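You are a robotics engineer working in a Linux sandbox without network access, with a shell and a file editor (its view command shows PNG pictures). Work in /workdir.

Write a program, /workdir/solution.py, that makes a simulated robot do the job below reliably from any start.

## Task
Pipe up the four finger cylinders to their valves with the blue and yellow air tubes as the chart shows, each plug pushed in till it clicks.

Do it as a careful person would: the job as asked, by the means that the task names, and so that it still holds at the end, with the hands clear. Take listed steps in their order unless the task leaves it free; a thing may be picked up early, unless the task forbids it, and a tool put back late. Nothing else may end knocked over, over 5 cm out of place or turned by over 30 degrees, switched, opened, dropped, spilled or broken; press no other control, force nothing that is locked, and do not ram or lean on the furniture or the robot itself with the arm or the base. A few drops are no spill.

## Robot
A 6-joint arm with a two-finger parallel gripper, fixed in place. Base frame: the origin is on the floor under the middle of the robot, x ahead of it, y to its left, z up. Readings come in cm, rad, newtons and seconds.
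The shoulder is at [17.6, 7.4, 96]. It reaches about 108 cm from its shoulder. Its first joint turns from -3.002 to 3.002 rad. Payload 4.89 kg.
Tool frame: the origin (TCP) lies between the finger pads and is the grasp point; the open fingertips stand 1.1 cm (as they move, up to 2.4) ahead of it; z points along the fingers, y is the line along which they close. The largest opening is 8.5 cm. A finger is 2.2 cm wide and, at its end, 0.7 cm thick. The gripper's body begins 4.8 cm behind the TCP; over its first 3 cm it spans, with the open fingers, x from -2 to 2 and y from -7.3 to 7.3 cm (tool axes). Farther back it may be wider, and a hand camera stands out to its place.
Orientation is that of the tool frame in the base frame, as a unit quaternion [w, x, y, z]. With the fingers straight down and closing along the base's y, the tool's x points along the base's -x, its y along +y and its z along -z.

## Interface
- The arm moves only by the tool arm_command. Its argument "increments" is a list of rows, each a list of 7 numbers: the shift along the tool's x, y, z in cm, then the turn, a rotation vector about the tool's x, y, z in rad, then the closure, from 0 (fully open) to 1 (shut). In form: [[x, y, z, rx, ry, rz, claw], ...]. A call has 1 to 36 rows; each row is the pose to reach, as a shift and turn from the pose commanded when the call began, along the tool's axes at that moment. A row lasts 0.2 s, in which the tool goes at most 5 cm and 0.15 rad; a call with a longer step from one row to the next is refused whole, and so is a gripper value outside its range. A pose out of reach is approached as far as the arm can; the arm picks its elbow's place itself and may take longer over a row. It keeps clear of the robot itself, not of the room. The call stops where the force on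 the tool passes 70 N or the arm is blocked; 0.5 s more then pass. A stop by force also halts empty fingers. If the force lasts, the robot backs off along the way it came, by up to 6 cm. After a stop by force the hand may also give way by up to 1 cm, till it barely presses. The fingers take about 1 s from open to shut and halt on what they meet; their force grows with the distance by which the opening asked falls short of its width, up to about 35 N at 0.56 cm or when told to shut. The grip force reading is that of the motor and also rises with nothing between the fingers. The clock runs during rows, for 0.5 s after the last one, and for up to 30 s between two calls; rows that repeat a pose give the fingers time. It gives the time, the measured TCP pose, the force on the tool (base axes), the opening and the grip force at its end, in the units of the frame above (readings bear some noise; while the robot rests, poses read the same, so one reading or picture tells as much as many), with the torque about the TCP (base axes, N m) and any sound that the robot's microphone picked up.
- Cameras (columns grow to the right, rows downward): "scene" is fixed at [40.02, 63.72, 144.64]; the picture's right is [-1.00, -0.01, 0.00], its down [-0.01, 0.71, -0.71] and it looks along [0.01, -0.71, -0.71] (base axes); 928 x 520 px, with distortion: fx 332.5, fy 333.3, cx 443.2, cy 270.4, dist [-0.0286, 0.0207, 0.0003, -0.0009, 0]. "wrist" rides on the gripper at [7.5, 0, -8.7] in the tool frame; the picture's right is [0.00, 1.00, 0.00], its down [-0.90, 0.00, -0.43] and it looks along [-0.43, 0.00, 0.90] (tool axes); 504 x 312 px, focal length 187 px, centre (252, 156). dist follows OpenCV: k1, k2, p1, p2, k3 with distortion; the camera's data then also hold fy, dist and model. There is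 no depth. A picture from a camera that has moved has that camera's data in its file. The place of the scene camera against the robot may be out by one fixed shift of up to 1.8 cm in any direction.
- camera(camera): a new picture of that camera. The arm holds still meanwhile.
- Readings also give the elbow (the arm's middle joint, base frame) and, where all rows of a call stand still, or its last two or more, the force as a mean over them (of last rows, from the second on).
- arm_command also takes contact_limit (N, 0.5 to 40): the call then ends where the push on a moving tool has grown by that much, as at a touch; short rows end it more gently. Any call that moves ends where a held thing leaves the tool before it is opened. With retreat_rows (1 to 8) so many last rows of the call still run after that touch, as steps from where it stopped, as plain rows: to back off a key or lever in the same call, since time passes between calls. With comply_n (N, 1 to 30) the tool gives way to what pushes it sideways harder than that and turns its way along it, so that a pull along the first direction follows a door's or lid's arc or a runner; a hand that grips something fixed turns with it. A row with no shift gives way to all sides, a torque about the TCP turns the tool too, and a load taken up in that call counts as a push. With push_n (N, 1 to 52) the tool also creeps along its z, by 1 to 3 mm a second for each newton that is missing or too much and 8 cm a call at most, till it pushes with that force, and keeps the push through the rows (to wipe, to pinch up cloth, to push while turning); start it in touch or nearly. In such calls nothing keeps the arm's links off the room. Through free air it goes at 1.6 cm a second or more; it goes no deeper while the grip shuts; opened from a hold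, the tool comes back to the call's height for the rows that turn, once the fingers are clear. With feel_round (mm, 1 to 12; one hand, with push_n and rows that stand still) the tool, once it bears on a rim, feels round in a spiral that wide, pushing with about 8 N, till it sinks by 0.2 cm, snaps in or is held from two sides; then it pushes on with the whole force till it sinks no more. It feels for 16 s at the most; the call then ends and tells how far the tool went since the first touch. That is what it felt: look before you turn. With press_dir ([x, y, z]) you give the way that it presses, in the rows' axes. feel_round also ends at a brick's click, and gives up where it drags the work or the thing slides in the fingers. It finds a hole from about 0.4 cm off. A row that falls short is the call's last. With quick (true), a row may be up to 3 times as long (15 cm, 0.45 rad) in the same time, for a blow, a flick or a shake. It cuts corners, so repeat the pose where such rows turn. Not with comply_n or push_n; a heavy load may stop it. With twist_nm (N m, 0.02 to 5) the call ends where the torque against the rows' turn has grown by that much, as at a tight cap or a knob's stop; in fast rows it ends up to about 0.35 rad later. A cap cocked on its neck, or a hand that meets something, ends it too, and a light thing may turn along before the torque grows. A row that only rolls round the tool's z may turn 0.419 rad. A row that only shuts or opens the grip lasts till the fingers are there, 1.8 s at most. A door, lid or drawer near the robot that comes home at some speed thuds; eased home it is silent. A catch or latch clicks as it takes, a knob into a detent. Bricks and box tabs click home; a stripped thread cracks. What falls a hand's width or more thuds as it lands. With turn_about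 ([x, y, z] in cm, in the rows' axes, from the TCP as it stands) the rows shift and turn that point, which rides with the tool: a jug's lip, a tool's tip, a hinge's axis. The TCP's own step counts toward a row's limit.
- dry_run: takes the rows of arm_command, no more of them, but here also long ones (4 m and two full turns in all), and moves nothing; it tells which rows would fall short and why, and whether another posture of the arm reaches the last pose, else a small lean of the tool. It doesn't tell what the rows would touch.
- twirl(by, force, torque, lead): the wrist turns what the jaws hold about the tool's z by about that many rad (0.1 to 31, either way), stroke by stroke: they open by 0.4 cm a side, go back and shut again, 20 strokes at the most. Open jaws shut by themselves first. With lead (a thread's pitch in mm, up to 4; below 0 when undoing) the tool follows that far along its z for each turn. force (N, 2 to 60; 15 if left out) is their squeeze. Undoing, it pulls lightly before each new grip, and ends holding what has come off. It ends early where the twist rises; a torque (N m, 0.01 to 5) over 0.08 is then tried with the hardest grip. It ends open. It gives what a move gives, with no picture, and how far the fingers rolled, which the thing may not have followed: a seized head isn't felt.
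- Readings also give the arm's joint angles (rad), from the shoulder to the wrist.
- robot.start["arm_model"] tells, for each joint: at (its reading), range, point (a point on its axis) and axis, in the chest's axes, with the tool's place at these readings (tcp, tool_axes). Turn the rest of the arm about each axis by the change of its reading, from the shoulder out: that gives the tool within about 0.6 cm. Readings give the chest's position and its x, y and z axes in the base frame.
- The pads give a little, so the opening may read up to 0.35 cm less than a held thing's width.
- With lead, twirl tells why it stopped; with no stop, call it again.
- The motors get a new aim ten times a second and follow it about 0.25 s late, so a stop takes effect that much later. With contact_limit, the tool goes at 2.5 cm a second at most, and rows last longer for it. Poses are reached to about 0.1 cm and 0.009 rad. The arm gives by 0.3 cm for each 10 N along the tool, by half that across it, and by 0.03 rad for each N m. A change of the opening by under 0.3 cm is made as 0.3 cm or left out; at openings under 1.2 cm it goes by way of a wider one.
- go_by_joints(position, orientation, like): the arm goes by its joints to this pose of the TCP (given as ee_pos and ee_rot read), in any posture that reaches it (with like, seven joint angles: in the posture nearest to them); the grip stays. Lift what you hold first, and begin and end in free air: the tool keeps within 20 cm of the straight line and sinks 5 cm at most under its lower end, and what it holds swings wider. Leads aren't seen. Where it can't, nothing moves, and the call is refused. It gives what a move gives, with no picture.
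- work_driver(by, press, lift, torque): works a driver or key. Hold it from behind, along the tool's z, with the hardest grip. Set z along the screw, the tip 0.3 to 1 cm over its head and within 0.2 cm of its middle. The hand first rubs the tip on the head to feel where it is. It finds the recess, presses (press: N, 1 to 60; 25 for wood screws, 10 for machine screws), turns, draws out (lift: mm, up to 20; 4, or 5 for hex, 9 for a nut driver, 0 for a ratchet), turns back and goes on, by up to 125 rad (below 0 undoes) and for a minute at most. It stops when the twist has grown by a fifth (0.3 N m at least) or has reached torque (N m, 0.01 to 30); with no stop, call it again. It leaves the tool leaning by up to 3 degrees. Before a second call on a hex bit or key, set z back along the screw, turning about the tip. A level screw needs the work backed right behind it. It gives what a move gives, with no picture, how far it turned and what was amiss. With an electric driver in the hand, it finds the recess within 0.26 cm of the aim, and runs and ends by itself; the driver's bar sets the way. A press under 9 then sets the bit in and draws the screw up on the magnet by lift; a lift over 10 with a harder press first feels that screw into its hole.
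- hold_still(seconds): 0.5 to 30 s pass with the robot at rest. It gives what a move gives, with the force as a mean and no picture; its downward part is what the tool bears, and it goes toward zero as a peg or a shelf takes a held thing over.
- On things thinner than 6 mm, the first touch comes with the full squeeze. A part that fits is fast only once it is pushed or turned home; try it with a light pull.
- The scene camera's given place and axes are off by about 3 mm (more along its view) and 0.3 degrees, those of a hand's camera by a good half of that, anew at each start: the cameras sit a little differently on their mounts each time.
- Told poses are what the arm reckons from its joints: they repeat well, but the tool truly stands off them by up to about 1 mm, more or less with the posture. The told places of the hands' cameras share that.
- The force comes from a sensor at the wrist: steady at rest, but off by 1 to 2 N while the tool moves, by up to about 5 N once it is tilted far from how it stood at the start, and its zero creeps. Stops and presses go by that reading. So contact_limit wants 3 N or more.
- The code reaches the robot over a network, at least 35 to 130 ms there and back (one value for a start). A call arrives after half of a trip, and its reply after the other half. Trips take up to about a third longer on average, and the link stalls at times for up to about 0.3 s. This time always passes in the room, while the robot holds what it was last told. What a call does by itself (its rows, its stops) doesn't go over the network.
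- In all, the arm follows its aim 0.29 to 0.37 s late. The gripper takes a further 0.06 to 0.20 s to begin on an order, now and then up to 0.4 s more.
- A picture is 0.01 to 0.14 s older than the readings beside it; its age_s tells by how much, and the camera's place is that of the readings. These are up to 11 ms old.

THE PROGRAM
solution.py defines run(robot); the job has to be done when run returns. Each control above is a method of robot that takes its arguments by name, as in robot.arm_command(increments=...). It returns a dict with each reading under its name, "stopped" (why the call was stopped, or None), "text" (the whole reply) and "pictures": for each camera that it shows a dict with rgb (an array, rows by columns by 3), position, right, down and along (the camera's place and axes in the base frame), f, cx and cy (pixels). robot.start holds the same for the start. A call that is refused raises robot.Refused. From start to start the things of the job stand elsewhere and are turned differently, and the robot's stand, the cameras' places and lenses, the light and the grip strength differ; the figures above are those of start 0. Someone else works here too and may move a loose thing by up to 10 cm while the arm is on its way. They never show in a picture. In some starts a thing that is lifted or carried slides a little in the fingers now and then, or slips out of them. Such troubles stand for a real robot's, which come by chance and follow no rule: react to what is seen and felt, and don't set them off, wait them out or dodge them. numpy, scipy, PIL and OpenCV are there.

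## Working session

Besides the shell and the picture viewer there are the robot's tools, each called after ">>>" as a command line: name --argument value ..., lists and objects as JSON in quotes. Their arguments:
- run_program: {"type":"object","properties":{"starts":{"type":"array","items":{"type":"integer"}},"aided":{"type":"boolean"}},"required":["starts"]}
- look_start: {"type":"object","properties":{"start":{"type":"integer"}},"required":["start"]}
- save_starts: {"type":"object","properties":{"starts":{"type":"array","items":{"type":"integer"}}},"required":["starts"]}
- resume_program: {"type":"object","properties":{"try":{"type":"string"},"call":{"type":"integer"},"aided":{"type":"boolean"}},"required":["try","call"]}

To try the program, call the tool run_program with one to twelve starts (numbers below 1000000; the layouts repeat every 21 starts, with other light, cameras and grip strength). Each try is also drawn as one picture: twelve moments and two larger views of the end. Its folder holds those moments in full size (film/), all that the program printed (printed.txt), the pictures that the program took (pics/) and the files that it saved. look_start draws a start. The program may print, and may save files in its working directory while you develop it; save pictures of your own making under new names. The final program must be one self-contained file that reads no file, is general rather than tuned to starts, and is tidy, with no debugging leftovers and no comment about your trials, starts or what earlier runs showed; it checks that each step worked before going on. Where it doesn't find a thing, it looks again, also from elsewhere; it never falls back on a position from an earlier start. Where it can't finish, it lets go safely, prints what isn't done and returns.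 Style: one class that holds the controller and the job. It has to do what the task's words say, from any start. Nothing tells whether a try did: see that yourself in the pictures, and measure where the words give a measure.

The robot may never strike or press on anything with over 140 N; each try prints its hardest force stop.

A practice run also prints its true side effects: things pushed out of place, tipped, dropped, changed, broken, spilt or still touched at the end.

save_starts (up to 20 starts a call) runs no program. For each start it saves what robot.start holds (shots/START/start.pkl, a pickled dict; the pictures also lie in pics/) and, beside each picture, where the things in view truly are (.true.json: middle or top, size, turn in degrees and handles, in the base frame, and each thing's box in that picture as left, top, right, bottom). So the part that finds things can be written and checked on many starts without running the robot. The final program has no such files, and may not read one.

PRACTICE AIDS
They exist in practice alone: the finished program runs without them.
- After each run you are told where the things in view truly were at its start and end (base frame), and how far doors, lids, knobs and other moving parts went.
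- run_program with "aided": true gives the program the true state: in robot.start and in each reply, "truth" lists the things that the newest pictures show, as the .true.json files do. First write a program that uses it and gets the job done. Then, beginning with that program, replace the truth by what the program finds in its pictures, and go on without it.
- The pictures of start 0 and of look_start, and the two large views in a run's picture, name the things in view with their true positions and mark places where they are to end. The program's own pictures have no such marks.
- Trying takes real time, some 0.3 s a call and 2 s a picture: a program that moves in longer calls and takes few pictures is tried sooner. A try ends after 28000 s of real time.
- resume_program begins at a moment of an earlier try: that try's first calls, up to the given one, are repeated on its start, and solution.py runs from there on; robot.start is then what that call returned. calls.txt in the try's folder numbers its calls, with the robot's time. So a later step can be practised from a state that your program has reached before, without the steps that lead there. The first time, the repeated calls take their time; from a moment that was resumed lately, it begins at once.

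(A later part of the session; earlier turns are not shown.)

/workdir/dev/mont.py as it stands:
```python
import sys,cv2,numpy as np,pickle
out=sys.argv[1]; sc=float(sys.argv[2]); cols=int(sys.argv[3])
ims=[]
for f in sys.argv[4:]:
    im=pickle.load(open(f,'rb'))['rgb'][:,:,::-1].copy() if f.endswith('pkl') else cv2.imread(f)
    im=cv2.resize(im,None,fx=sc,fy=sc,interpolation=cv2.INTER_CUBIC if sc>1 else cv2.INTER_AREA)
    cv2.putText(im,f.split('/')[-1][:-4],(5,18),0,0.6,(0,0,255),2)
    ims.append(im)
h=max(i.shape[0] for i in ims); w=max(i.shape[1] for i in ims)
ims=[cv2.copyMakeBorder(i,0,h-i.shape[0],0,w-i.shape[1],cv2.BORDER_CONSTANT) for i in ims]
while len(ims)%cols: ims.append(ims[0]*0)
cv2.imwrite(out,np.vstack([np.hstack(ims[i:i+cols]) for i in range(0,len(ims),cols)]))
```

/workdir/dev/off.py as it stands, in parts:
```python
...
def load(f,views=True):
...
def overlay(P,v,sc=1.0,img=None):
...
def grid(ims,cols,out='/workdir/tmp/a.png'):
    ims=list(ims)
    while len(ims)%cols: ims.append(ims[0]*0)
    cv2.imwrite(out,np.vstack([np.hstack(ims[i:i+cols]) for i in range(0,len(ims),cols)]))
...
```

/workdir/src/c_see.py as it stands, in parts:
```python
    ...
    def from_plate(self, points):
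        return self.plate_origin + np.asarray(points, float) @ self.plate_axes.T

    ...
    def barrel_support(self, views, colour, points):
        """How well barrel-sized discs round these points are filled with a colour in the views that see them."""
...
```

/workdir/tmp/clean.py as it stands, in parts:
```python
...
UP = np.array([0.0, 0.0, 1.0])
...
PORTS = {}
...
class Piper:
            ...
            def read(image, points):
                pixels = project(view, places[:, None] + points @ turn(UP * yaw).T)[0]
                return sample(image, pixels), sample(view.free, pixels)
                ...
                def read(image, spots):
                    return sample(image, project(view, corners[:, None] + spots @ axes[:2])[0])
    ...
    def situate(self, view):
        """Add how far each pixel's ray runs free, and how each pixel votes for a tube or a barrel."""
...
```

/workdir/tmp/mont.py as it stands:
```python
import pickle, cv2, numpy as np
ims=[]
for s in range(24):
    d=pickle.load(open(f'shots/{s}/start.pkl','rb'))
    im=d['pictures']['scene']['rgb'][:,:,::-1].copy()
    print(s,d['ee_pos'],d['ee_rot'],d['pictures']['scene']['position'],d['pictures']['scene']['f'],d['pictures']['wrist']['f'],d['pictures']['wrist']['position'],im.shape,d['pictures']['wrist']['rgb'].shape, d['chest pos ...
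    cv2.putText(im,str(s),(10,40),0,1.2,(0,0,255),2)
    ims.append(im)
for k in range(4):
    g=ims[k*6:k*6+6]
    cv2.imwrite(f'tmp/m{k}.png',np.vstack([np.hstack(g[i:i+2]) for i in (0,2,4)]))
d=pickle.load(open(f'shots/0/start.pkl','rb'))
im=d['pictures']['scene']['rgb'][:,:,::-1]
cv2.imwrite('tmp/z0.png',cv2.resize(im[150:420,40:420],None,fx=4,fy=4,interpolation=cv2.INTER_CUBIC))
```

View /workdir/tmp/a.png

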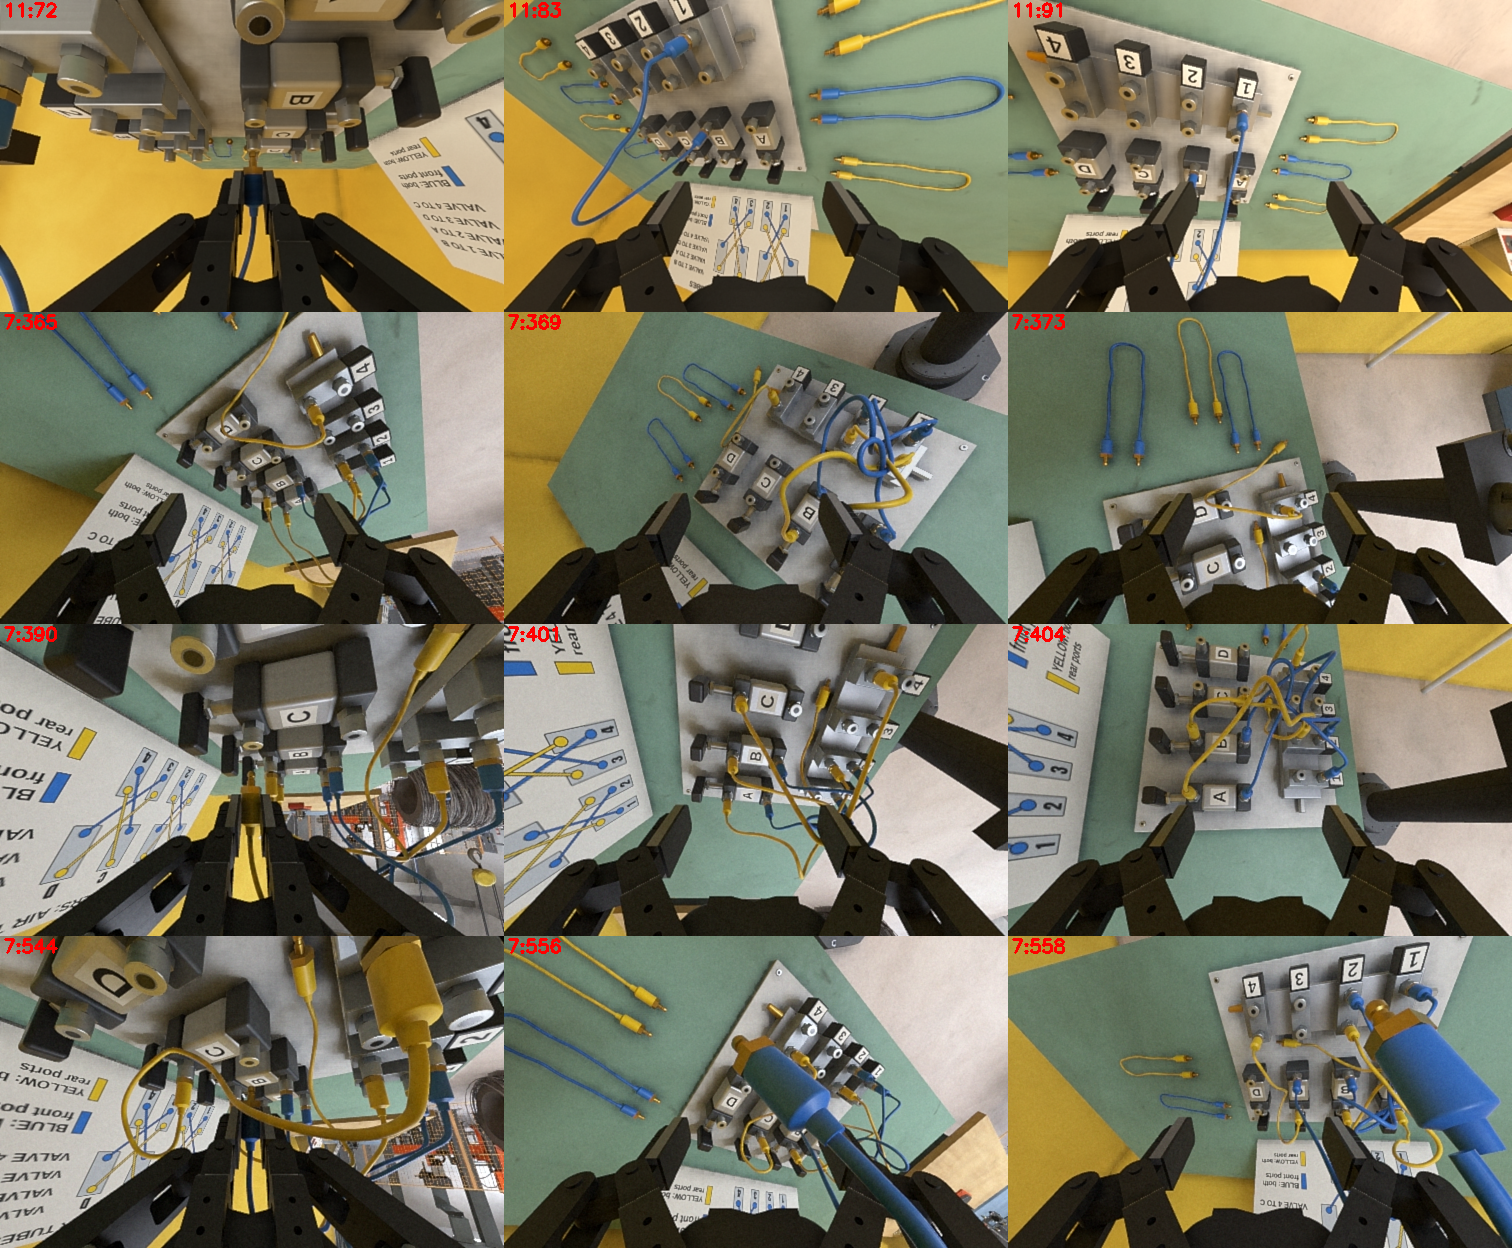

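```bash
cd /workdir; grep -vE "hold|  ! snap|push True" runs/011_start0/log.txt | awk '$1<=425' | cut -c1-420
```

```text
4 6s chart BADC 0.43 [16.86 31.89  0.1 ]
12 19s calib 59 0.11 [ 81.92 -15.08  74.04] [-0.02 -0.05  0.01  0.02  0.11 -0.02]
12 19s SEARCH [('1', 'blue'), ('B', 'blue')] filled 0
24 30s stock 6 4s 0:y[-8.  25.1  0.7]y-122p-0f0.88>1m23 1:y[-5.3 23.6  0.7]y-105p-0f0.89>0m23 2:b[ 0.7 24.3  0.7]y-80p-0f0.85>3m32 3:b[ 6.6 26.6  0.7]y-70p-10f0.84>2m32 4:y[12.1 28.4  0.7]y-71p-0f0.88>6m23 5:b[-14.9  27.    0.7]y-82p-0f0.86>-m0 6:y[ 7.4 29.9  0.7]y-60p-0f0.88>4m23
30 48s refit b[ 0.7 24.2  0.6]y-85p-1 0.88 0.85 n2 err[ 0.02 -0.11 -0.02] tilt 89/90
30 48s pick b[ 0.7 24.2  0.7]y-85p-0 slant 46 cost 0.99 z [ 0.07 -0.69 -0.72] held [-0.02  0.    2.88]
32 53s refit b[ 0.7 24.1  0.6]y-85p-1 0.90 0.92 n3 err[ 0.01 -0.16 -0.02] tilt 89/90
43 78s enter ('1', 'blue') yaw 285 True 0.47 [0.06 0.03]
48 89s SEARCH [('1', 'blue'), ('B', 'blue')] filled 1
61 105s stock 6 3s 1b>7m30 1:y[ 7.7 24.9  0.7]y23p-0f0.75>6m14 2:y[-9.3 26.1  0.7]y160p-0f0.79>3m14 3:y[-9.1 21.5  0.7]y-153p-0f0.81>2m14 4:b[-14.8  26.9   0.7]y-78p-0f0.85>5m48 5:b[-19.   26.2   0.7]y-80p-0f0.84>4m48 6:y[12.1 28.6  0.7]y-10p0f0.86>1m14 7:b[10.4 22.7  0.7]y-7p0f0.71>1bm30
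61 105s fetch b[10.4 22.7  0.7]y-7p0
61 105s pinch [-0.2 22.5  3.5] cost 0.26 lying False z [-0.23 -0.14 -0.96]
67 120s pinched 0.33 [-0.17 22.58  5.03]
67 120s lay_down
69 132s laid x[-12.   31.    0.9]y-140p0
71 138s SEARCH [('1', 'blue'), ('B', 'blue')] filled 1
84 156s stock 6 3s 1b>2m46 1:b[-14.8  27.    0.7]y-78p-0f0.74>3m44 2:b[-2.5 30.1  0.9]y14p-16f0.85>1bm46 3:b[-18.9  26.3   0.8]y-77p-12f0.84>1m44
88 166s refit b[-2.4 30.2  0.9]y15p-17 0.83 0.80 n2 err[ 0.15 -0.03  0.03] tilt 73/72
88 166s pick b[-2.4 30.2  0.9]y15p-17 slant 40 cost 0.00 z [ 0.52  0.14 -0.84] held [0.06 0.   2.6 ]
91 173s refit b[-2.4 30.2  0.9]y14p-16 0.84 0.87 n3 err[ 0.16 -0.02  0.05] tilt 74/72
100 199s enter ('B', 'blue') yaw 270 True 0.47 [0.07 0.12]
105 209s SEARCH [('1', 'yellow'), ('B', 'yellow')] filled 2
118 225s stock 6 5s 2:b[-14.8  26.8   0.7]y-80p-0f0.84>3m45 3:b[-18.9  26.1   0.7]y-80p-0f0.85>2m45 4:b[ -4.6 -25.9   0.7]y114p-0f0.83>5m1 5:b[ 17.4 -15.6   5.3]y61p-4f0.83>4m1 6:y[  2.6 -23.2   0.7]y92p-0f0.85>7m6 7:y[  6.8 -22.9   0.7]y92p-0f0.86>6m6
118 225s fetch y[  2.6 -23.2   0.7]y92p-0 y[  6.8 -22.9   0.7]y92p-0
118 225s pinch [  2.7 -26.7   3. ] cost 0.07 lying False z [-0.    0.16 -0.99]
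124 244s pinched 0.33 [  2.74 -26.81   4.42]
124 244s lay_down
126 270s   ! None stopped in row 4: the force on the tool changed by as much a F [ 0.8 -0.1 -0.6] [-20.4  21.8  15. ]
126 270s lay_down
128 279s laid x[-7.9 22.9  0.9]y-60p0
130 286s SETBACK [('1', 'yellow'), ('B', 'yellow')] the arm stopped on its way: stopped in row 4: the force on the tool changed by as much as was asked; the commanded pose now lies on the row's line, as far along as the tool got
130 286s SEARCH [('1', 'yellow'), ('B', 'yellow')] filled 2
143 299s stock 6 3s 2:b[-14.8  26.9   0.7]y-78p-10f0.84>3m51 3:b[-19.   26.1   0.7]y-80p-0f0.85>2m51
149 310s stock 9 5s 1b>-m0 Bb>-m0 2:b[-14.8  26.9   0.7]y-78p-10f0.84>4m51 3:b[ 20.7 -16.6   0.7]y60p-0f0.88>5m48 4:b[-19.   26.1   0.7]y-80p-0f0.85>2m51 5:b[ 24.5 -18.4   0.7]y58p-0f0.88>3m48 6:y[-18.  -28.6   0.7]y95p-0f0.83>7m38 7:y[-13.9 -28.3   0.7]y95p-0f0.84>6m38 8:b[ -4.6 -25.8   0.7]y112p-0f0.91>9m50 9:b[ -8.4 -27.6   0.8]y110p-13f0.90>8m50
153 321s refit y[-18.  -28.6   0.6]y96p0 0.83 0.86 n2 
153 321s pick y[-18.  -28.6   0.7]y96p0 slant 46 cost 0.99 z [-0.06  0.69 -0.72] held [-0.02  0.    2.88]
155 325s refit y[-18.  -28.6   0.6]y96p0 0.84 0.87 n3 
167 368s enter ('1', 'yellow') yaw 285 True 0.58 f:0.58 [0.1  0.11]
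172 378s SEARCH [('1', 'yellow'), ('B', 'yellow')] filled 3
185 394s stock 6 4s 1y>5m43 3:b[-18.9  26.1   0.7]y-79p-0f0.86>4m49 4:b[-14.8  26.8   0.7]y-79p-0f0.89>3m49 5:y[-11.5 -18.4   1.2]y-108p-32f0.94>1ym43
189 407s refit y[-11.4 -18.5   1. ]y-104p-32 0.74 0.83 n2 
189 407s pick y[-11.4 -18.5   1.2]y-104p-32 slant 46 cost 0.12 z [-0.04 -0.2  -0.98] held [0.22 0.   2.63]
191 411s refit y[-11.4 -18.5   1.1]y-103p-32 0.74 0.73 n3 
204 461s enter ('B', 'yellow') yaw 255 True 0.75 f:0.75 [-0.05  0.  ]
209 470s SEARCH [('A', 'yellow'), ('2', 'yellow')] filled 4
222 487s stock 6 3s 4:b[-14.8  26.8   0.7]y-80p-0f0.84>5m30 5:b[-19.   26.1   0.7]y-80p-0f0.84>4m30
228 497s stock 9 5s 4:b[ -4.6 -25.8   0.7]y112p-0f0.89>7m43 5:b[-19.   26.1   0.7]y-80p-0f0.84>6m44 6:b[-14.8  26.8   0.7]y-80p-0f0.84>5m44 7:b[ -8.5 -27.5   0.7]y112p-0f0.90>4m43 8:b[ 19.8 -16.6   1.4]y75p10f0.74>-m0
234 507s stock 12 8s 1b>-m0 Bb>-m0 4:b[ -4.6 -25.8   0.7]y112p-0f0.89>5m37 5:b[ -8.5 -27.4   0.7]y112p-0f0.90>4m37 6:b[-19.   26.1   0.7]y-80p-0f0.84>7m44 7:b[-14.8  26.8   0.7]y-80p-0f0.84>6m44
244 524s stock 17 16s 4:b[ -4.6 -25.8   0.7]y112p-0f0.89>6m35 5:b[-18.9  26.    0.7]y-78p-0f0.92>7m48 6:b[ -8.5 -27.4   0.7]y113p-0f0.89>4m35 7:b[-14.8  26.9   0.7]y-79p-0f0.85>5m48 8:b[ 20.4 -16.6   0.7]y60p-0f0.87>-m0 9:y[-11.3  23.7   0.7]y36p-0f0.72>-m0
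244 524s SETBACK [('A', 'yellow'), ('2', 'yellow')] no plug for it is in sight
244 524s SEARCH [('A', 'yellow'), ('2', 'yellow')] filled 4
256 553s stock 6 4s 4:b[-14.9  27.1   0.8]y-79p-15f0.86>5m42 5:b[-19.1  26.6   0.2]y-81p-22f0.84>4m42 6:y[6.3 2.  2.9]y17p-19f0.75>-m0
262 562s stock 9 8s 4:y[ 4.3 30.2  0.7]y169p0f0.72>-m0 5:b[-14.9  27.1   0.8]y-79p-15f0.86>8m43 6:b[ 24.6 -18.6   0.9]y39p-20f0.91>9m34 7:b[ -4.7 -25.6   0.7]y114p-0f0.92>-m0 8:b[-19.1  26.6   0.2]y-81p-22f0.84>5m43 9:b[ 20.6 -16.6   0.8]y51p-12f0.90>6m34 10:y[ -8.8 -26.4   1.1]y92p59f0.77>-m0
269 582s stock 12 10s 1b>-m0 Bb>-m0 4:b[ -4.6 -25.8   0.7]y112p-0f0.90>5m45 5:b[ -8.5 -27.4   0.7]y113p-0f0.90>4m45 6:b[ 20.6 -16.6   0.7]y64p-0f0.87>7m55 7:b[ 24.4 -18.3   0.7]y65p0f0.89>6m55 8:b[-14.8  27.    0.7]y-79p-0f0.88>9m41 9:b[-19.1  26.6   0.2]y-81p-22f0.84>8m41
279 602s stock 17 15s 1b>-m0 Bb>-m0 4:b[ -4.6 -25.8   0.7]y112p-0f0.90>6m56 5:b[-14.8  26.9   0.7]y-78p-0f0.87>8m50 6:b[ -8.5 -27.4   0.7]y113p-0f0.90>4m56 7:b[ 20.6 -16.6   0.7]y64p-0f0.87>9m57 8:b[-18.9  26.3   0.7]y-78p-0f0.85>5m50 9:b[ 24.4 -18.3   0.7]y65p0f0.89>7m57
279 602s SETBACK [('A', 'yellow'), ('2', 'yellow')] no plug for it is in sight
279 602s SEARCH [('A', 'yellow'), ('2', 'yellow')] filled 4
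291 630s stock 6 4s 4:b[-14.8  26.8   0.7]y-80p-0f0.85>5m49 5:b[-18.9  26.    0.7]y-81p-0f0.88>4m49
297 640s stock 9 7s 1b>-m0 Bb>-m0 4:b[-14.8  26.8   0.7]y-80p-0f0.85>5m54 5:b[-18.9  26.    0.7]y-80p-0f0.87>4m54 6:b[ 20.6 -16.5   0.7]y64p-0f0.87>7m57 7:b[ 24.5 -18.4   0.7]y57p-0f0.88>6m57 8:b[ -8.4 -27.5   0.8]y111p-13f0.88>9m51 9:b[ -4.5 -25.9   0.8]y109p-14f0.88>8m51
303 656s stock 12 9s 1b>-m0 Bb>-m0 4:b[-14.8  26.8   0.7]y-80p-0f0.85>5m54 5:b[-18.9  26.    0.7]y-80p-0f0.87>4m54 6:b[ 20.6 -16.6   0.7]y59p-0f0.87>9m58 7:b[ -4.6 -25.8   0.7]y112p-0f0.88>8m54 8:b[ -8.4 -27.5   0.7]y112p-0f0.89>7m54 9:b[ 24.5 -18.4   0.7]y57p-0f0.88>6m58
313 673s stock 17 15s 4:b[-14.8  26.8   0.7]y-80p-0f0.85>5m54 5:b[-18.9  26.    0.7]y-80p-0f0.87>4m54 6:b[ 20.6 -16.6   0.7]y59p-0f0.88>9m58 7:b[ -4.6 -25.8   0.7]y112p-0f0.87>8m56 8:b[ -8.5 -27.4   0.7]y112p-0f0.86>7m56 9:b[ 24.5 -18.4   0.7]y57p-0f0.88>6m58
313 673s SETBACK [('A', 'yellow'), ('2', 'yellow')] no plug for it is in sight
313 673s SEARCH [('A', 'yellow'), ('2', 'yellow')] filled 4
325 703s stock 6 4s 4:b[-18.9  26.1   0.7]y-79p-0f0.85>5m48 5:b[-14.8  26.9   0.7]y-78p-10f0.85>4m48 6:b[ 20.2 -16.4   1.1]y57p-6f0.83>7m15 7:b[ 17.8 -13.4   4.6]y58p7f0.75>6m15
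331 714s stock 9 7s 4:b[-18.9  26.2   0.7]y-79p-0f0.84>5m50 5:b[-14.8  26.9   0.7]y-78p-0f0.85>4m50 6:b[ 20.7 -16.6   0.7]y58p-0f0.88>7m52 7:b[ 24.5 -18.4   0.7]y60p-0f0.87>6m52 8:b[ -8.4 -27.5   0.7]y113p-0f0.91>9m54 9:b[ -4.6 -25.9   0.7]y113p-0f0.91>8m54
337 726s stock 12 11s 4:b[-18.9  26.2   0.7]y-79p-0f0.84>5m51 5:b[-14.8  26.9   0.7]y-78p-0f0.85>4m51 6:b[ -4.6 -25.8   0.7]y113p-0f0.89>7m57 7:b[ -8.5 -27.4   0.7]y113p-0f0.90>6m57 8:b[ 20.7 -16.6   0.7]y58p-0f0.88>9m51 9:b[ 24.5 -18.4   0.7]y60p-0f0.88>8m51
347 746s stock 17 18s 4:y[-7.6 25.1  1.5]y65p14f0.72>-m0 5:b[ -4.6 -25.8   0.7]y112p-0f0.88>6m58 6:b[ -8.5 -27.4   0.7]y113p-0f0.89>5m58 7:b[-14.8  26.9   0.7]y-78p-0f0.86>9m54 8:b[ 20.6 -16.5   0.7]y59p-0f0.89>10m56 9:b[-18.9  26.2   0.7]y-79p-0f0.84>7m54 10:b[ 24.4 -18.4   0.7]y60p-0f0.89>8m56 11:y[ 2.2 29.   0.7]y5p0f0.63>13m0 12:y[-1.4 31.   0.7]y-152p-0f0.58>14m1 13:y[-11.1  23.8   0.7]y35p0f0.66>11m0 14:y[-11. 
351 772s refit y[-11.3  24.    0.7]y42p3 0.69 0.62 n2 err[ 1.21  0.98 -0.01] tilt 87/90
351 772s pick y[-11.3  24.    0.7]y42p0 slant 46 cost 2.75 z [ 0.52  0.46 -0.72] held [-0.02  0.    2.88]
354 779s refit y[-11.3  24.    0.6]y42p1 0.74 0.85 n3 err[ 1.17  1.01 -0.07] tilt 89/90
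356 782s   ! None stopped in row 6: the force on the tool changed by as much a F [ 0.5 -0.1 -0.5] [-12.9  22.6   3. ]
365 822s enter ('A', 'yellow') yaw 270 False 0.21 f:0.21 [ 0.06 -0.1 ]
373 847s enter ('A', 'yellow') yaw 270 False 0.24 f:0.24 [-0.11 -0.02]
379 855s enter ('A', 'yellow') yaw 270 True 1.04 [0.   0.44]
390 882s push False 0:1.14 0:1.15 3:1.12 -7:1.25 3:1.25 7:1.26 -3:1.30 -7:1.42 -3:1.41 17:1.82
395 890s enter ('A', 'yellow') yaw 270 True 0.76 [ 0.09 -0.35]
401 901s push False 0:1.25 0:1.33 3:1.60 -7:1.61 3:1.66
403 905s lay_down
405 922s laid x[-12.   35.1   1. ]y140p-0
407 928s SETBACK [('A', 'yellow'), ('2', 'yellow')] the plug did not snap in
407 928s SEARCH [('A', 'yellow'), ('2', 'yellow')] filled 4
420 944s stock 6 6s 4:y[ 1.1 29.1  0.7]y-162p-0f0.78>-m0 5:y[-7.5 24.5  0.7]y58p0f0.87>-m0 6:y[-13.   27.3   0.7]y-64p0f0.85>9m18 7:y[ 4.9 30.3  0.7]y167p0f0.84>-m0 8:b[-14.9  26.9   0.7]y-81p-0f0.86>10m35 9:y[-10.7  32.6   0.7]y-53p0f0.78>6m18 10:b[-19.   26.1   0.8]y-80p-11f0.85>8m35
424 957s refit y[-10.8  32.6   0.7]y-52p-2 0.47 0.57 n2 err[ 0.01 -0.13  0.09] tilt 88/90
424 957s SETBACK [('A', 'yellow'), ('2', 'yellow')] the plug is no longer where it was seen
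424 957s SEARCH [('A', 'yellow'), ('2', 'yellow')] filled 4
```

```bash
cd /workdir; export OMP_NUM_THREADS=1; python3 - <<'E'
exec(open('dev/off.py').read().split("if __name__")[0])
P,V,D=load('runs/011_start0/d_0222_stock.pkl')
ims=[]
for v in V[:4]:
    P.situate(v)
    ims+= [overlay(P,v), cv2.cvtColor((v.colour['yellow']*255).astype(np.uint8),8), cv2.cvtColor((v.sure['yellow']*255).astype(np.uint8),8)]
grid(ims,3)
E
```

```text
(no output)
```

View /workdir/tmp/a.png

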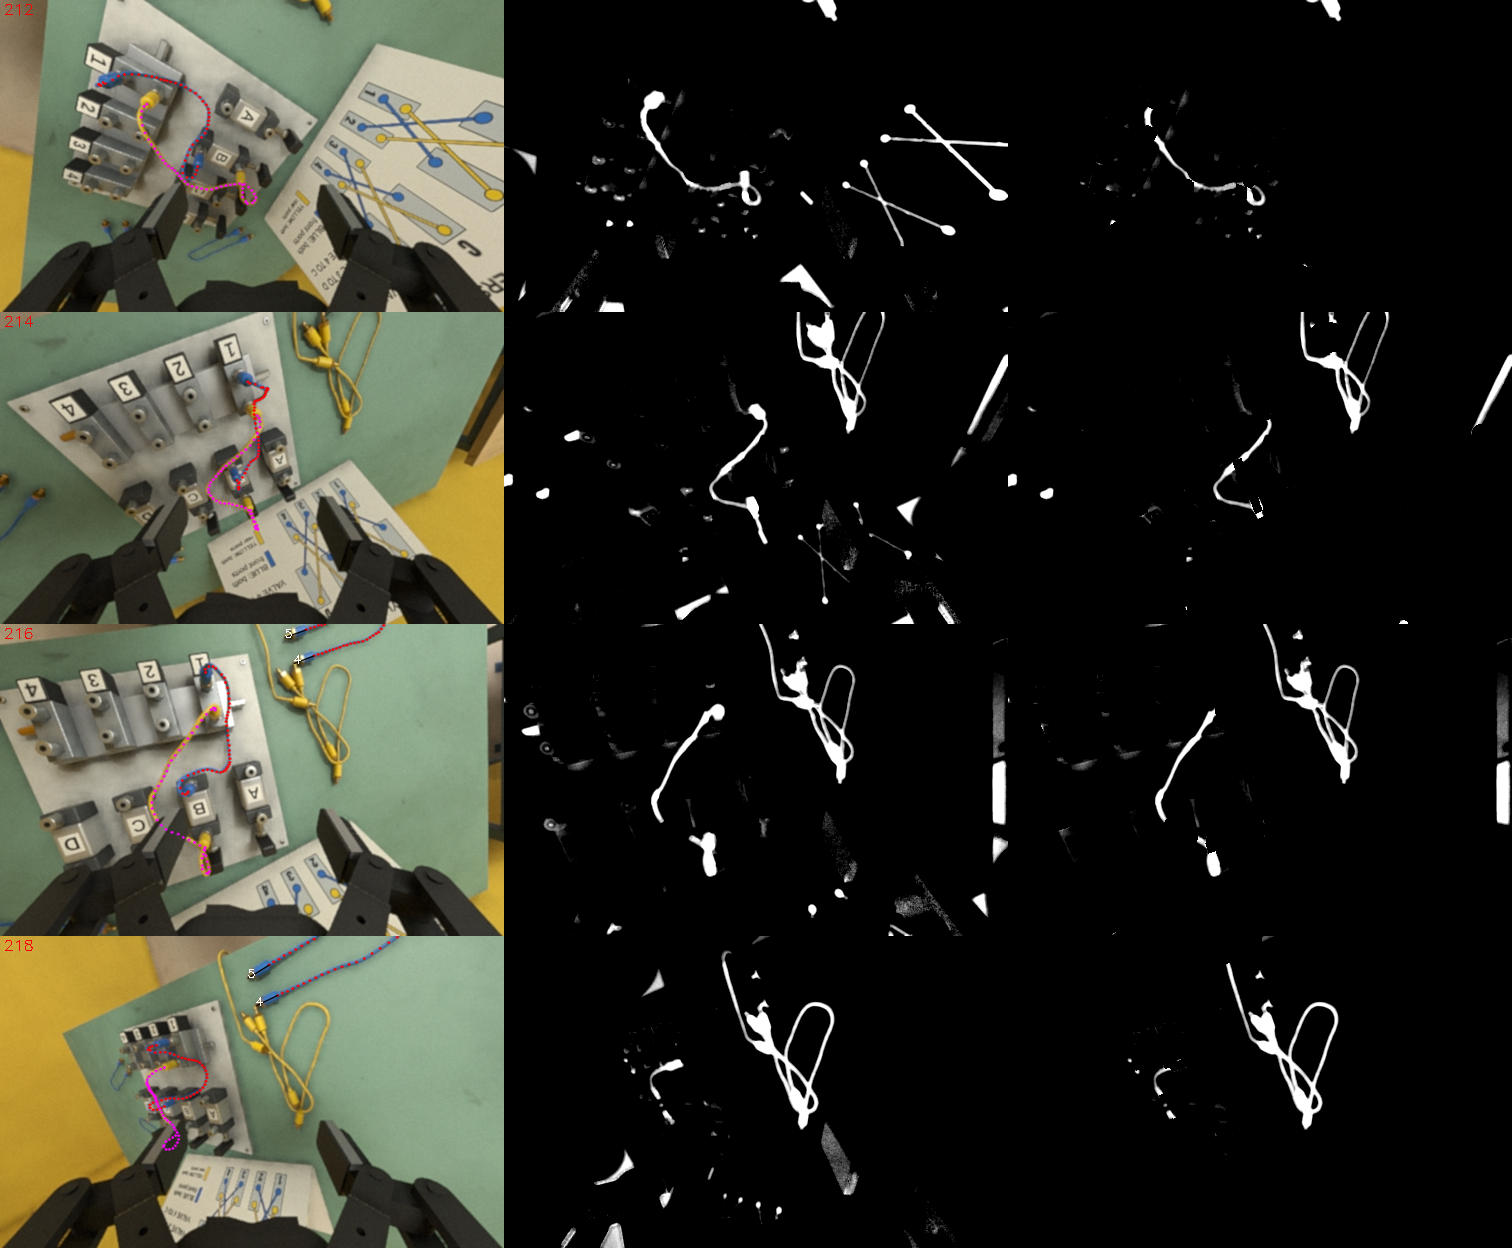

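```bash
cd /workdir; grep -vE "hold|  ! snap|push True" runs/011_start11/log.txt | awk '($1>=315 && $1<=425) || ($1>=735 && $1<=800)' | cut -c1-250; python3 dev/mont.py tmp/a.png 1 3 runs/011_start11/v_{0344,0346,0348,0379,0381,0383,0740,0742,0744}.png 2>&1 | tail -1; ls runs/011_start11 | grep -E "v_0(34|37|38|74|76).*png" | tr '\n' ' '
```

```text
315 657s   ! None stopped in row 19: the force on the tool changed by as much  F [ 0.  -7.2  1.5] [ 0.6 20.  15.9]
315 657s SEARCH [('A', 'blue'), ('2', 'blue')] filled 6
328 672s stock 6 4s Bb>6m3 Ab>7m3 6:b[ 2.7 21.5  0.7]y149p-0f0.80>Bbm3 7:b[-0.2 20.5  1. ]y145p-24f0.79>Abm3
334 687s stock 9 8s Bb>6m5 Ab>7m5 6:b[ 2.6 21.6  0.7]y150p-0f0.81>Bbm5 7:b[-0.3 20.6  0.9]y145p-21f0.81>Abm5
340 700s stock 12 10s Bb>-m0 Ab>6m7 6:b[-0.3 20.6  1. ]y146p-20f0.76>Abm7
344 719s refit b[-0.3 20.6  0.9]y146p-24 0.81 0.75 n2 err[-0.02  0.1  -0.08] tilt 66/69
344 719s pick b[-0.3 20.6  1. ]y146p-24 slant 46 cost 0.70 z [-0.47 -0.03 -0.88] held [0.07 0.   2.78]
347 734s refit b[-0.3 20.6  0.9]y146p-23 0.84 0.87 n3 err[-0.04  0.11 -0.06] tilt 67/69
349 738s   ! None stopped in row 7: the force on the tool changed by as much a F [-0.2  0.3  2.2] [ 1.4 20.6  4. ]
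351 745s SETBACK [('A', 'blue'), ('2', 'blue')] the fingers met something beside the plug
351 745s SEARCH [('A', 'blue'), ('2', 'blue')] filled 6
364 758s stock 6 5s Bb>6m4 Ab>11m4 6:b[ 2.6 21.7  0.7]y149p0f0.71>Bbm4 7:y[ -8.5 -20.7   1.1]y90p44f0.82>8m5 8:y[ -4.4 -21.1   1.2]y101p42f0.82>7m5 9:b[ -8.6 -22.4   0.5]y74p-35f0.95>10m29 10:b[ -4.5 -22.2   0.7]y85p0f0.94>9m29 11:b[-0.3 20.6  0.9]y1
370 772s stock 9 7s Bb>6m7 Ab>9m7 6:b[ 2.6 21.7  0.7]y149p-0f0.75>Bbm7 7:b[ -8.6 -22.5   0.4]y76p-38f0.95>8m27 8:b[ -4.5 -22.2   0.7]y85p0f0.94>7m27 9:b[-0.3 20.6  0.9]y146p-21f0.81>Abm7
376 785s stock 12 10s Bb>8m5 Ab>9m5 6:b[ -8.6 -22.5   0.4]y76p-38f0.95>7m25 7:b[ -4.5 -22.2   0.7]y85p0f0.94>6m25 8:b[ 2.6 21.7  0.7]y149p-0f0.77>Bbm5 9:b[-0.3 20.6  0.9]y145p-21f0.80>Abm5
380 803s refit b[-0.3 20.6  0.9]y146p-24 0.89 0.90 n2 err[-0.04  0.1  -0.09] tilt 66/69
380 803s pick b[-0.3 20.6  1. ]y146p-24 slant 58 cost 4.62 z [-0.45 -0.29 -0.85] held [0.44 0.   2.74]
382 809s refit b[-0.3 20.6  0.9]y146p-24 0.88 0.87 n3 err[-0.07  0.11 -0.09] tilt 66/69
384 812s   ! None stopped in row 6: the force on the tool changed by as much a F [0.1 0.5 1.6] [ 1.8 21.5  4.4]
386 819s SETBACK [('A', 'blue'), ('2', 'blue')] the fingers met something beside the plug
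386 819s SEARCH [('A', 'blue'), ('2', 'blue')] filled 6
399 835s stock 6 5s Bb>6m5 Ab>9m5 6:b[ 2.5 21.7  0.7]y150p0f0.80>Bbm5 7:b[  7.4 -23.4   0.7]y102p-0f0.88>8m39 8:b[ 11.5 -22.5   0.7]y102p-0f0.89>7m39 9:b[-0.3 20.6  0.9]y146p-20f0.76>Abm5
405 847s stock 9 8s Bb>6m5 Ab>9m5 6:b[ 2.5 21.7  0.7]y150p0f0.89>Bbm5 7:b[  7.4 -23.4   0.7]y102p-0f0.88>8m37 8:b[ 11.5 -22.5   0.7]y102p-0f0.89>7m37 9:b[-0.3 20.6  0.9]y146p-21f0.75>Abm5
411 860s stock 12 10s Bb>6m1 Ab>9m1 6:b[ 2.5 21.7  0.7]y150p-0f0.87>Bbm1 7:b[  7.4 -23.4   0.7]y102p-0f0.88>8m38 8:b[ 11.5 -22.5   0.7]y102p-0f0.89>7m38 9:b[-0.3 20.6  0.9]y145p-20f0.72>Abm1
421 883s stock 17 13s Bb>15m3 Ab>14m3 6:b[ -4.4 -22.3   0.7]y84p-0f0.88>9m56 7:y[-13.8 -27.8   0.7]y92p-0f0.82>10m53 8:y[ -0.7 -28.    0.7]y84p-0f0.84>13m53 9:b[ -8.6 -21.8   0.7]y84p0f0.91>6m56 10:y[-18.  -27.9   0.7]y92p-0f0.85>7m53 11:b[  7.4 -23.
425 903s refit b[-0.3 20.6  0.9]y146p-23 0.88 0.90 n2 err[-0.05  0.09 -0.1 ] tilt 67/69
425 903s pick b[-0.3 20.6  1. ]y146p-23 slant 64 cost 4.62 z [ 0.06  0.19 -0.98] held [0.61 0.   2.65]
736 1578s stock 6 5s Bb>15m21 Db>14m40 14:b[ 10.9 -18.4   0.9]y-71p-37f0.79>Dbm40 15:b[ 2.6 21.5  0.7]y146p-0f0.70>Bbm21
741 1593s refit b[ 10.9 -18.5   1. ]y-74p-35 0.92 0.92 n2 err[-0.03 -0.   -0.15] tilt 55/57
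741 1593s pick b[ 10.9 -18.5   1.3]y-74p-35 slant 46 cost 1.62 z [ 0.05 -0.16 -0.99] held [0.22 0.   2.63]
743 1598s refit b[ 10.9 -18.4   1. ]y-74p-35 0.92 0.91 n3 err[-0.02  0.01 -0.15] tilt 55/57
745 1602s   ! None stopped in row 7: the force on the tool changed by as much a F [ 0.6 -0.2  3.4] [ 10.7 -17.7   4.7]
747 1608s SETBACK [('D', 'blue'), ('3', 'blue')] the fingers met something beside the plug
747 1608s SEARCH [('D', 'blue'), ('3', 'blue')] filled 14
760 1623s stock 6 6s Bb>-m0 Db>14m38 14:b[ 10.8 -18.4   0.9]y-71p-42f0.86>Dbm38
765 1641s refit b[ 10.8 -18.4   1. ]y-73p-35 0.92 0.93 n2 err[-0.06  0.04 -0.15] tilt 55/57
765 1641s pick b[ 10.8 -18.4   1.3]y-73p-35 slant 40 cost 1.57 z [ 0.08 -0.24 -0.97] held [-0.11  0.    2.74]
767 1646s refit b[ 10.8 -18.4   1. ]y-74p-37 0.89 0.84 n3 err[-0.07  0.05 -0.19] tilt 53/57
769 1650s   ! None stopped in row 6: the force on the tool changed by as much a F [ 0.4 -0.3  4.1] [ 10.7 -17.8   4.9]
771 1656s SETBACK [('D', 'blue'), ('3', 'blue')] the fingers met something beside the plug
771 1656s SEARCH [('D', 'blue'), ('3', 'blue')] filled 14
784 1672s stock 6 5s Bb>-m0 Db>14m37 14:b[ 10.8 -18.4   0.9]y-71p-43f0.76>Dbm37
790 1690s refit b[ 10.9 -18.4   1. ]y-74p-35 0.91 0.91 n2 err[-0.03  0.06 -0.16] tilt 55/57
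790 1690s pick b[ 10.9 -18.4   1.3]y-74p-35 slant 46 cost 1.91 z [-0.09 -0.2  -0.98] held [0.07 0.   2.78]
792 1696s refit b[ 10.8 -18.4   1. ]y-74p-35 0.91 0.90 n3 err[-0.04  0.04 -0.14] tilt 55/57

v_0340.png v_0342.png v_0344.png v_0347.png v_0370.png v_0372.png v_0374.png v_0376.png v_0378.png v_0380.png v_0382.png v_0389.png v_0741.png v_0743.png v_0760.png v_0762.png v_0765.png v_0767.png 
```

```bash
cd /workdir; python3 dev/mont.py tmp/a.png 1 3 runs/011_start11/v_{0344,0347,0382,0741,0743,0767}.png
```

```text
(no output)
```

View /workdir/tmp/a.png

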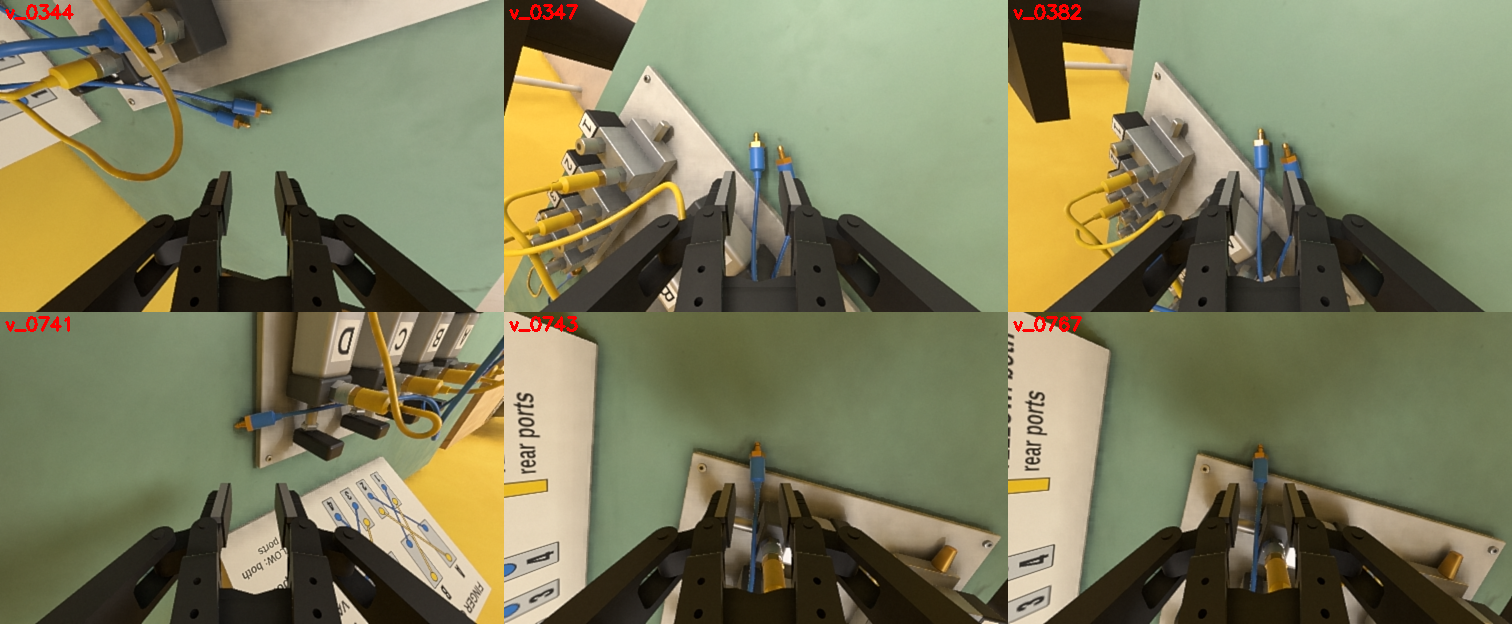

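```bash
cd /workdir; export OMP_NUM_THREADS=1; sed -n 240,246p src/c_see.py; python3 - <<'E'
exec(open('dev/off.py').read().split("if __name__")[0])
for f in sorted(glob.glob('runs/011_*/d_*_ports.pkl')):
    P,V,D=load(f); after=P.filled; P.filled=[]
    for v in V: P.situate(v)
    out=[]
    for port in D['before']:
        pts=P.from_plate(PORTS[port])+np.outer((1.3,1.65,2.0),UP)
        s=[P.barrel_support(V[:n],port[1],pts).mean() for n in (3,len(V))]
        out.append(f"{port[0]}{port[1][0]}{'' if port in after else '*'}:{s[0]:.2f}/{s[1]:.2f}")
    print(f[9:],len(V),*out)
E
```

```text
        filled, counted = [], []
        for view in views:
            pixels, visible = self.sees(view, points[:, None] + ring @ view.axes)
            filled.append(sample(view.colour[colour], pixels).mean(axis=1))
            counted.append(visible.all(axis=1) & (np.linalg.norm(points - view.position, axis=1) < SIGHT))
        filled, counted = np.array(filled), np.array(counted)
        return (filled * counted).sum(axis=0) / (counted.sum(axis=0) + 0.4)
start11/d_0138_ports.pkl 9 1b*:0.00/0.00 Bb:0.83/0.84 1y:0.87/0.94
start11/d_0825_ports.pkl 6 Bb:0.50/0.34 1y:0.87/0.93 By:0.87/0.93 Ay:0.87/0.89 2y:0.59/0.61 Ab:0.61/0.73 2b:0.76/0.87 4y:0.88/0.80 Cy:0.88/0.94 4b:0.62/0.82 Cb:0.77/0.79 Dy:0.86/0.92 3y:0.66/0.81 Db:0.75/0.86 3b:0.71/0.84
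start2/d_0624_ports.pkl 9 1b:0.86/0.68 Bb:0.74/0.62 1y:0.69/0.74 By:0.69/0.89 Ay:0.62/0.84 2y:0.40/0.46 Ab:0.86/0.77 2b:0.86/0.89 4y:0.52/0.76 Cy:0.88/0.95 4b:0.85/0.78 Cb:0.52/0.78 Dy*:0.80/0.93 3y:0.82/0.75 Db:0.68/0.81 3b:0.87/0.88
start2/d_0695_ports.pkl 6 1b:0.87/0.90 1y:0.63/0.77 Ay:0.74/0.86 2y:0.63/0.75 Ab:0.87/0.92 2b:0.83/0.80 4y:0.78/0.82 Cy:0.88/0.94 4b:0.81/0.79 Cb:0.71/0.69 3y:0.86/0.74 Db:0.83/0.77 3b:0.81/0.72 Bb:0.76/0.87 By:0.88/0.94 Dy:0.88/0.93
start7/d_0418_ports.pkl 9 1b:0.83/0.94 Bb:0.83/0.93 1y*:0.07/0.06 By:0.88/0.88 Ay:0.88/0.89 2y:0.88/0.91 Ab:0.87/0.92 2b:0.59/0.83 4y:0.88/0.95 Cy*:0.38/0.26
start7/d_0448_ports.pkl 3 1b:0.87/0.87 Bb:0.88/0.88 Ay:0.87/0.87 2y:0.83/0.83 Ab:0.88/0.88 2b:0.87/0.87 4y:0.88/0.88 By:0.88/0.88
start7/d_0607_ports.pkl 9 1b:0.85/0.93 Bb:0.86/0.93 Ay:0.87/0.75 2y:0.76/0.90 Ab:0.84/0.85 2b:0.86/0.91 4y:0.84/0.92 By:0.83/0.90 Cy:0.60/0.81 4b*:0.10/0.09 Cb:0.88/0.90 Dy:0.88/0.90
start7/d_0796_ports.pkl 6 1b:0.86/0.92 Bb:0.83/0.90 Ay:0.88/0.94 2y:0.87/0.88 Ab:0.69/0.83 2b:0.83/0.91 4y:0.73/0.77 By:0.88/0.93 Cy:0.88/0.89 Cb:0.88/0.93 Dy:0.88/0.94 3y:0.85/0.84 Db:0.88/0.92 3b:0.84/0.90
```

```bash
cd /workdir; ls shots | tr '\n' ' '; python3 - <<'E'
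import cv2,numpy as np,pickle,os
ims=[]
for s in range(21):
    f=f'shots/{s}/start.pkl'
    if not os.path.exists(f): continue
    p=pickle.load(open(f,'rb'))['pictures']['scene']
    xs=np.arange(115,25,-0.3); ys=np.arange(55,-75,-0.3)
    X,Y=np.meshgrid(xs,ys,indexing='ij'); pts=np.stack([X,Y,0*X+74.3],-1)-p['position']
    L=pts@np.array([p['right'],p['down'],p['along']]).T
    u=p['cx']+p['f']*L[...,0]/L[...,2]; v=p['cy']+p['f']*L[...,1]/L[...,2]
    im=cv2.remap(p['rgb'][:,:,::-1].copy(),u.astype('f4'),v.astype('f4'),cv2.INTER_CUBIC)[20:-20]
    cv2.putText(im,str(s),(4,20),0,.7,(0,0,255),2); ims.append(im)
while len(ims)%4: ims.append(ims[0]*0)
cv2.imwrite('tmp/a.png',np.vstack([np.hstack(ims[i:i+4]) for i in range(0,len(ims),4)]))
E
```

```text
0 1 10 11 12 13 14 15 16 17 18 19 2 20 21 22 23 3 4 5 6 7 8 9 
```

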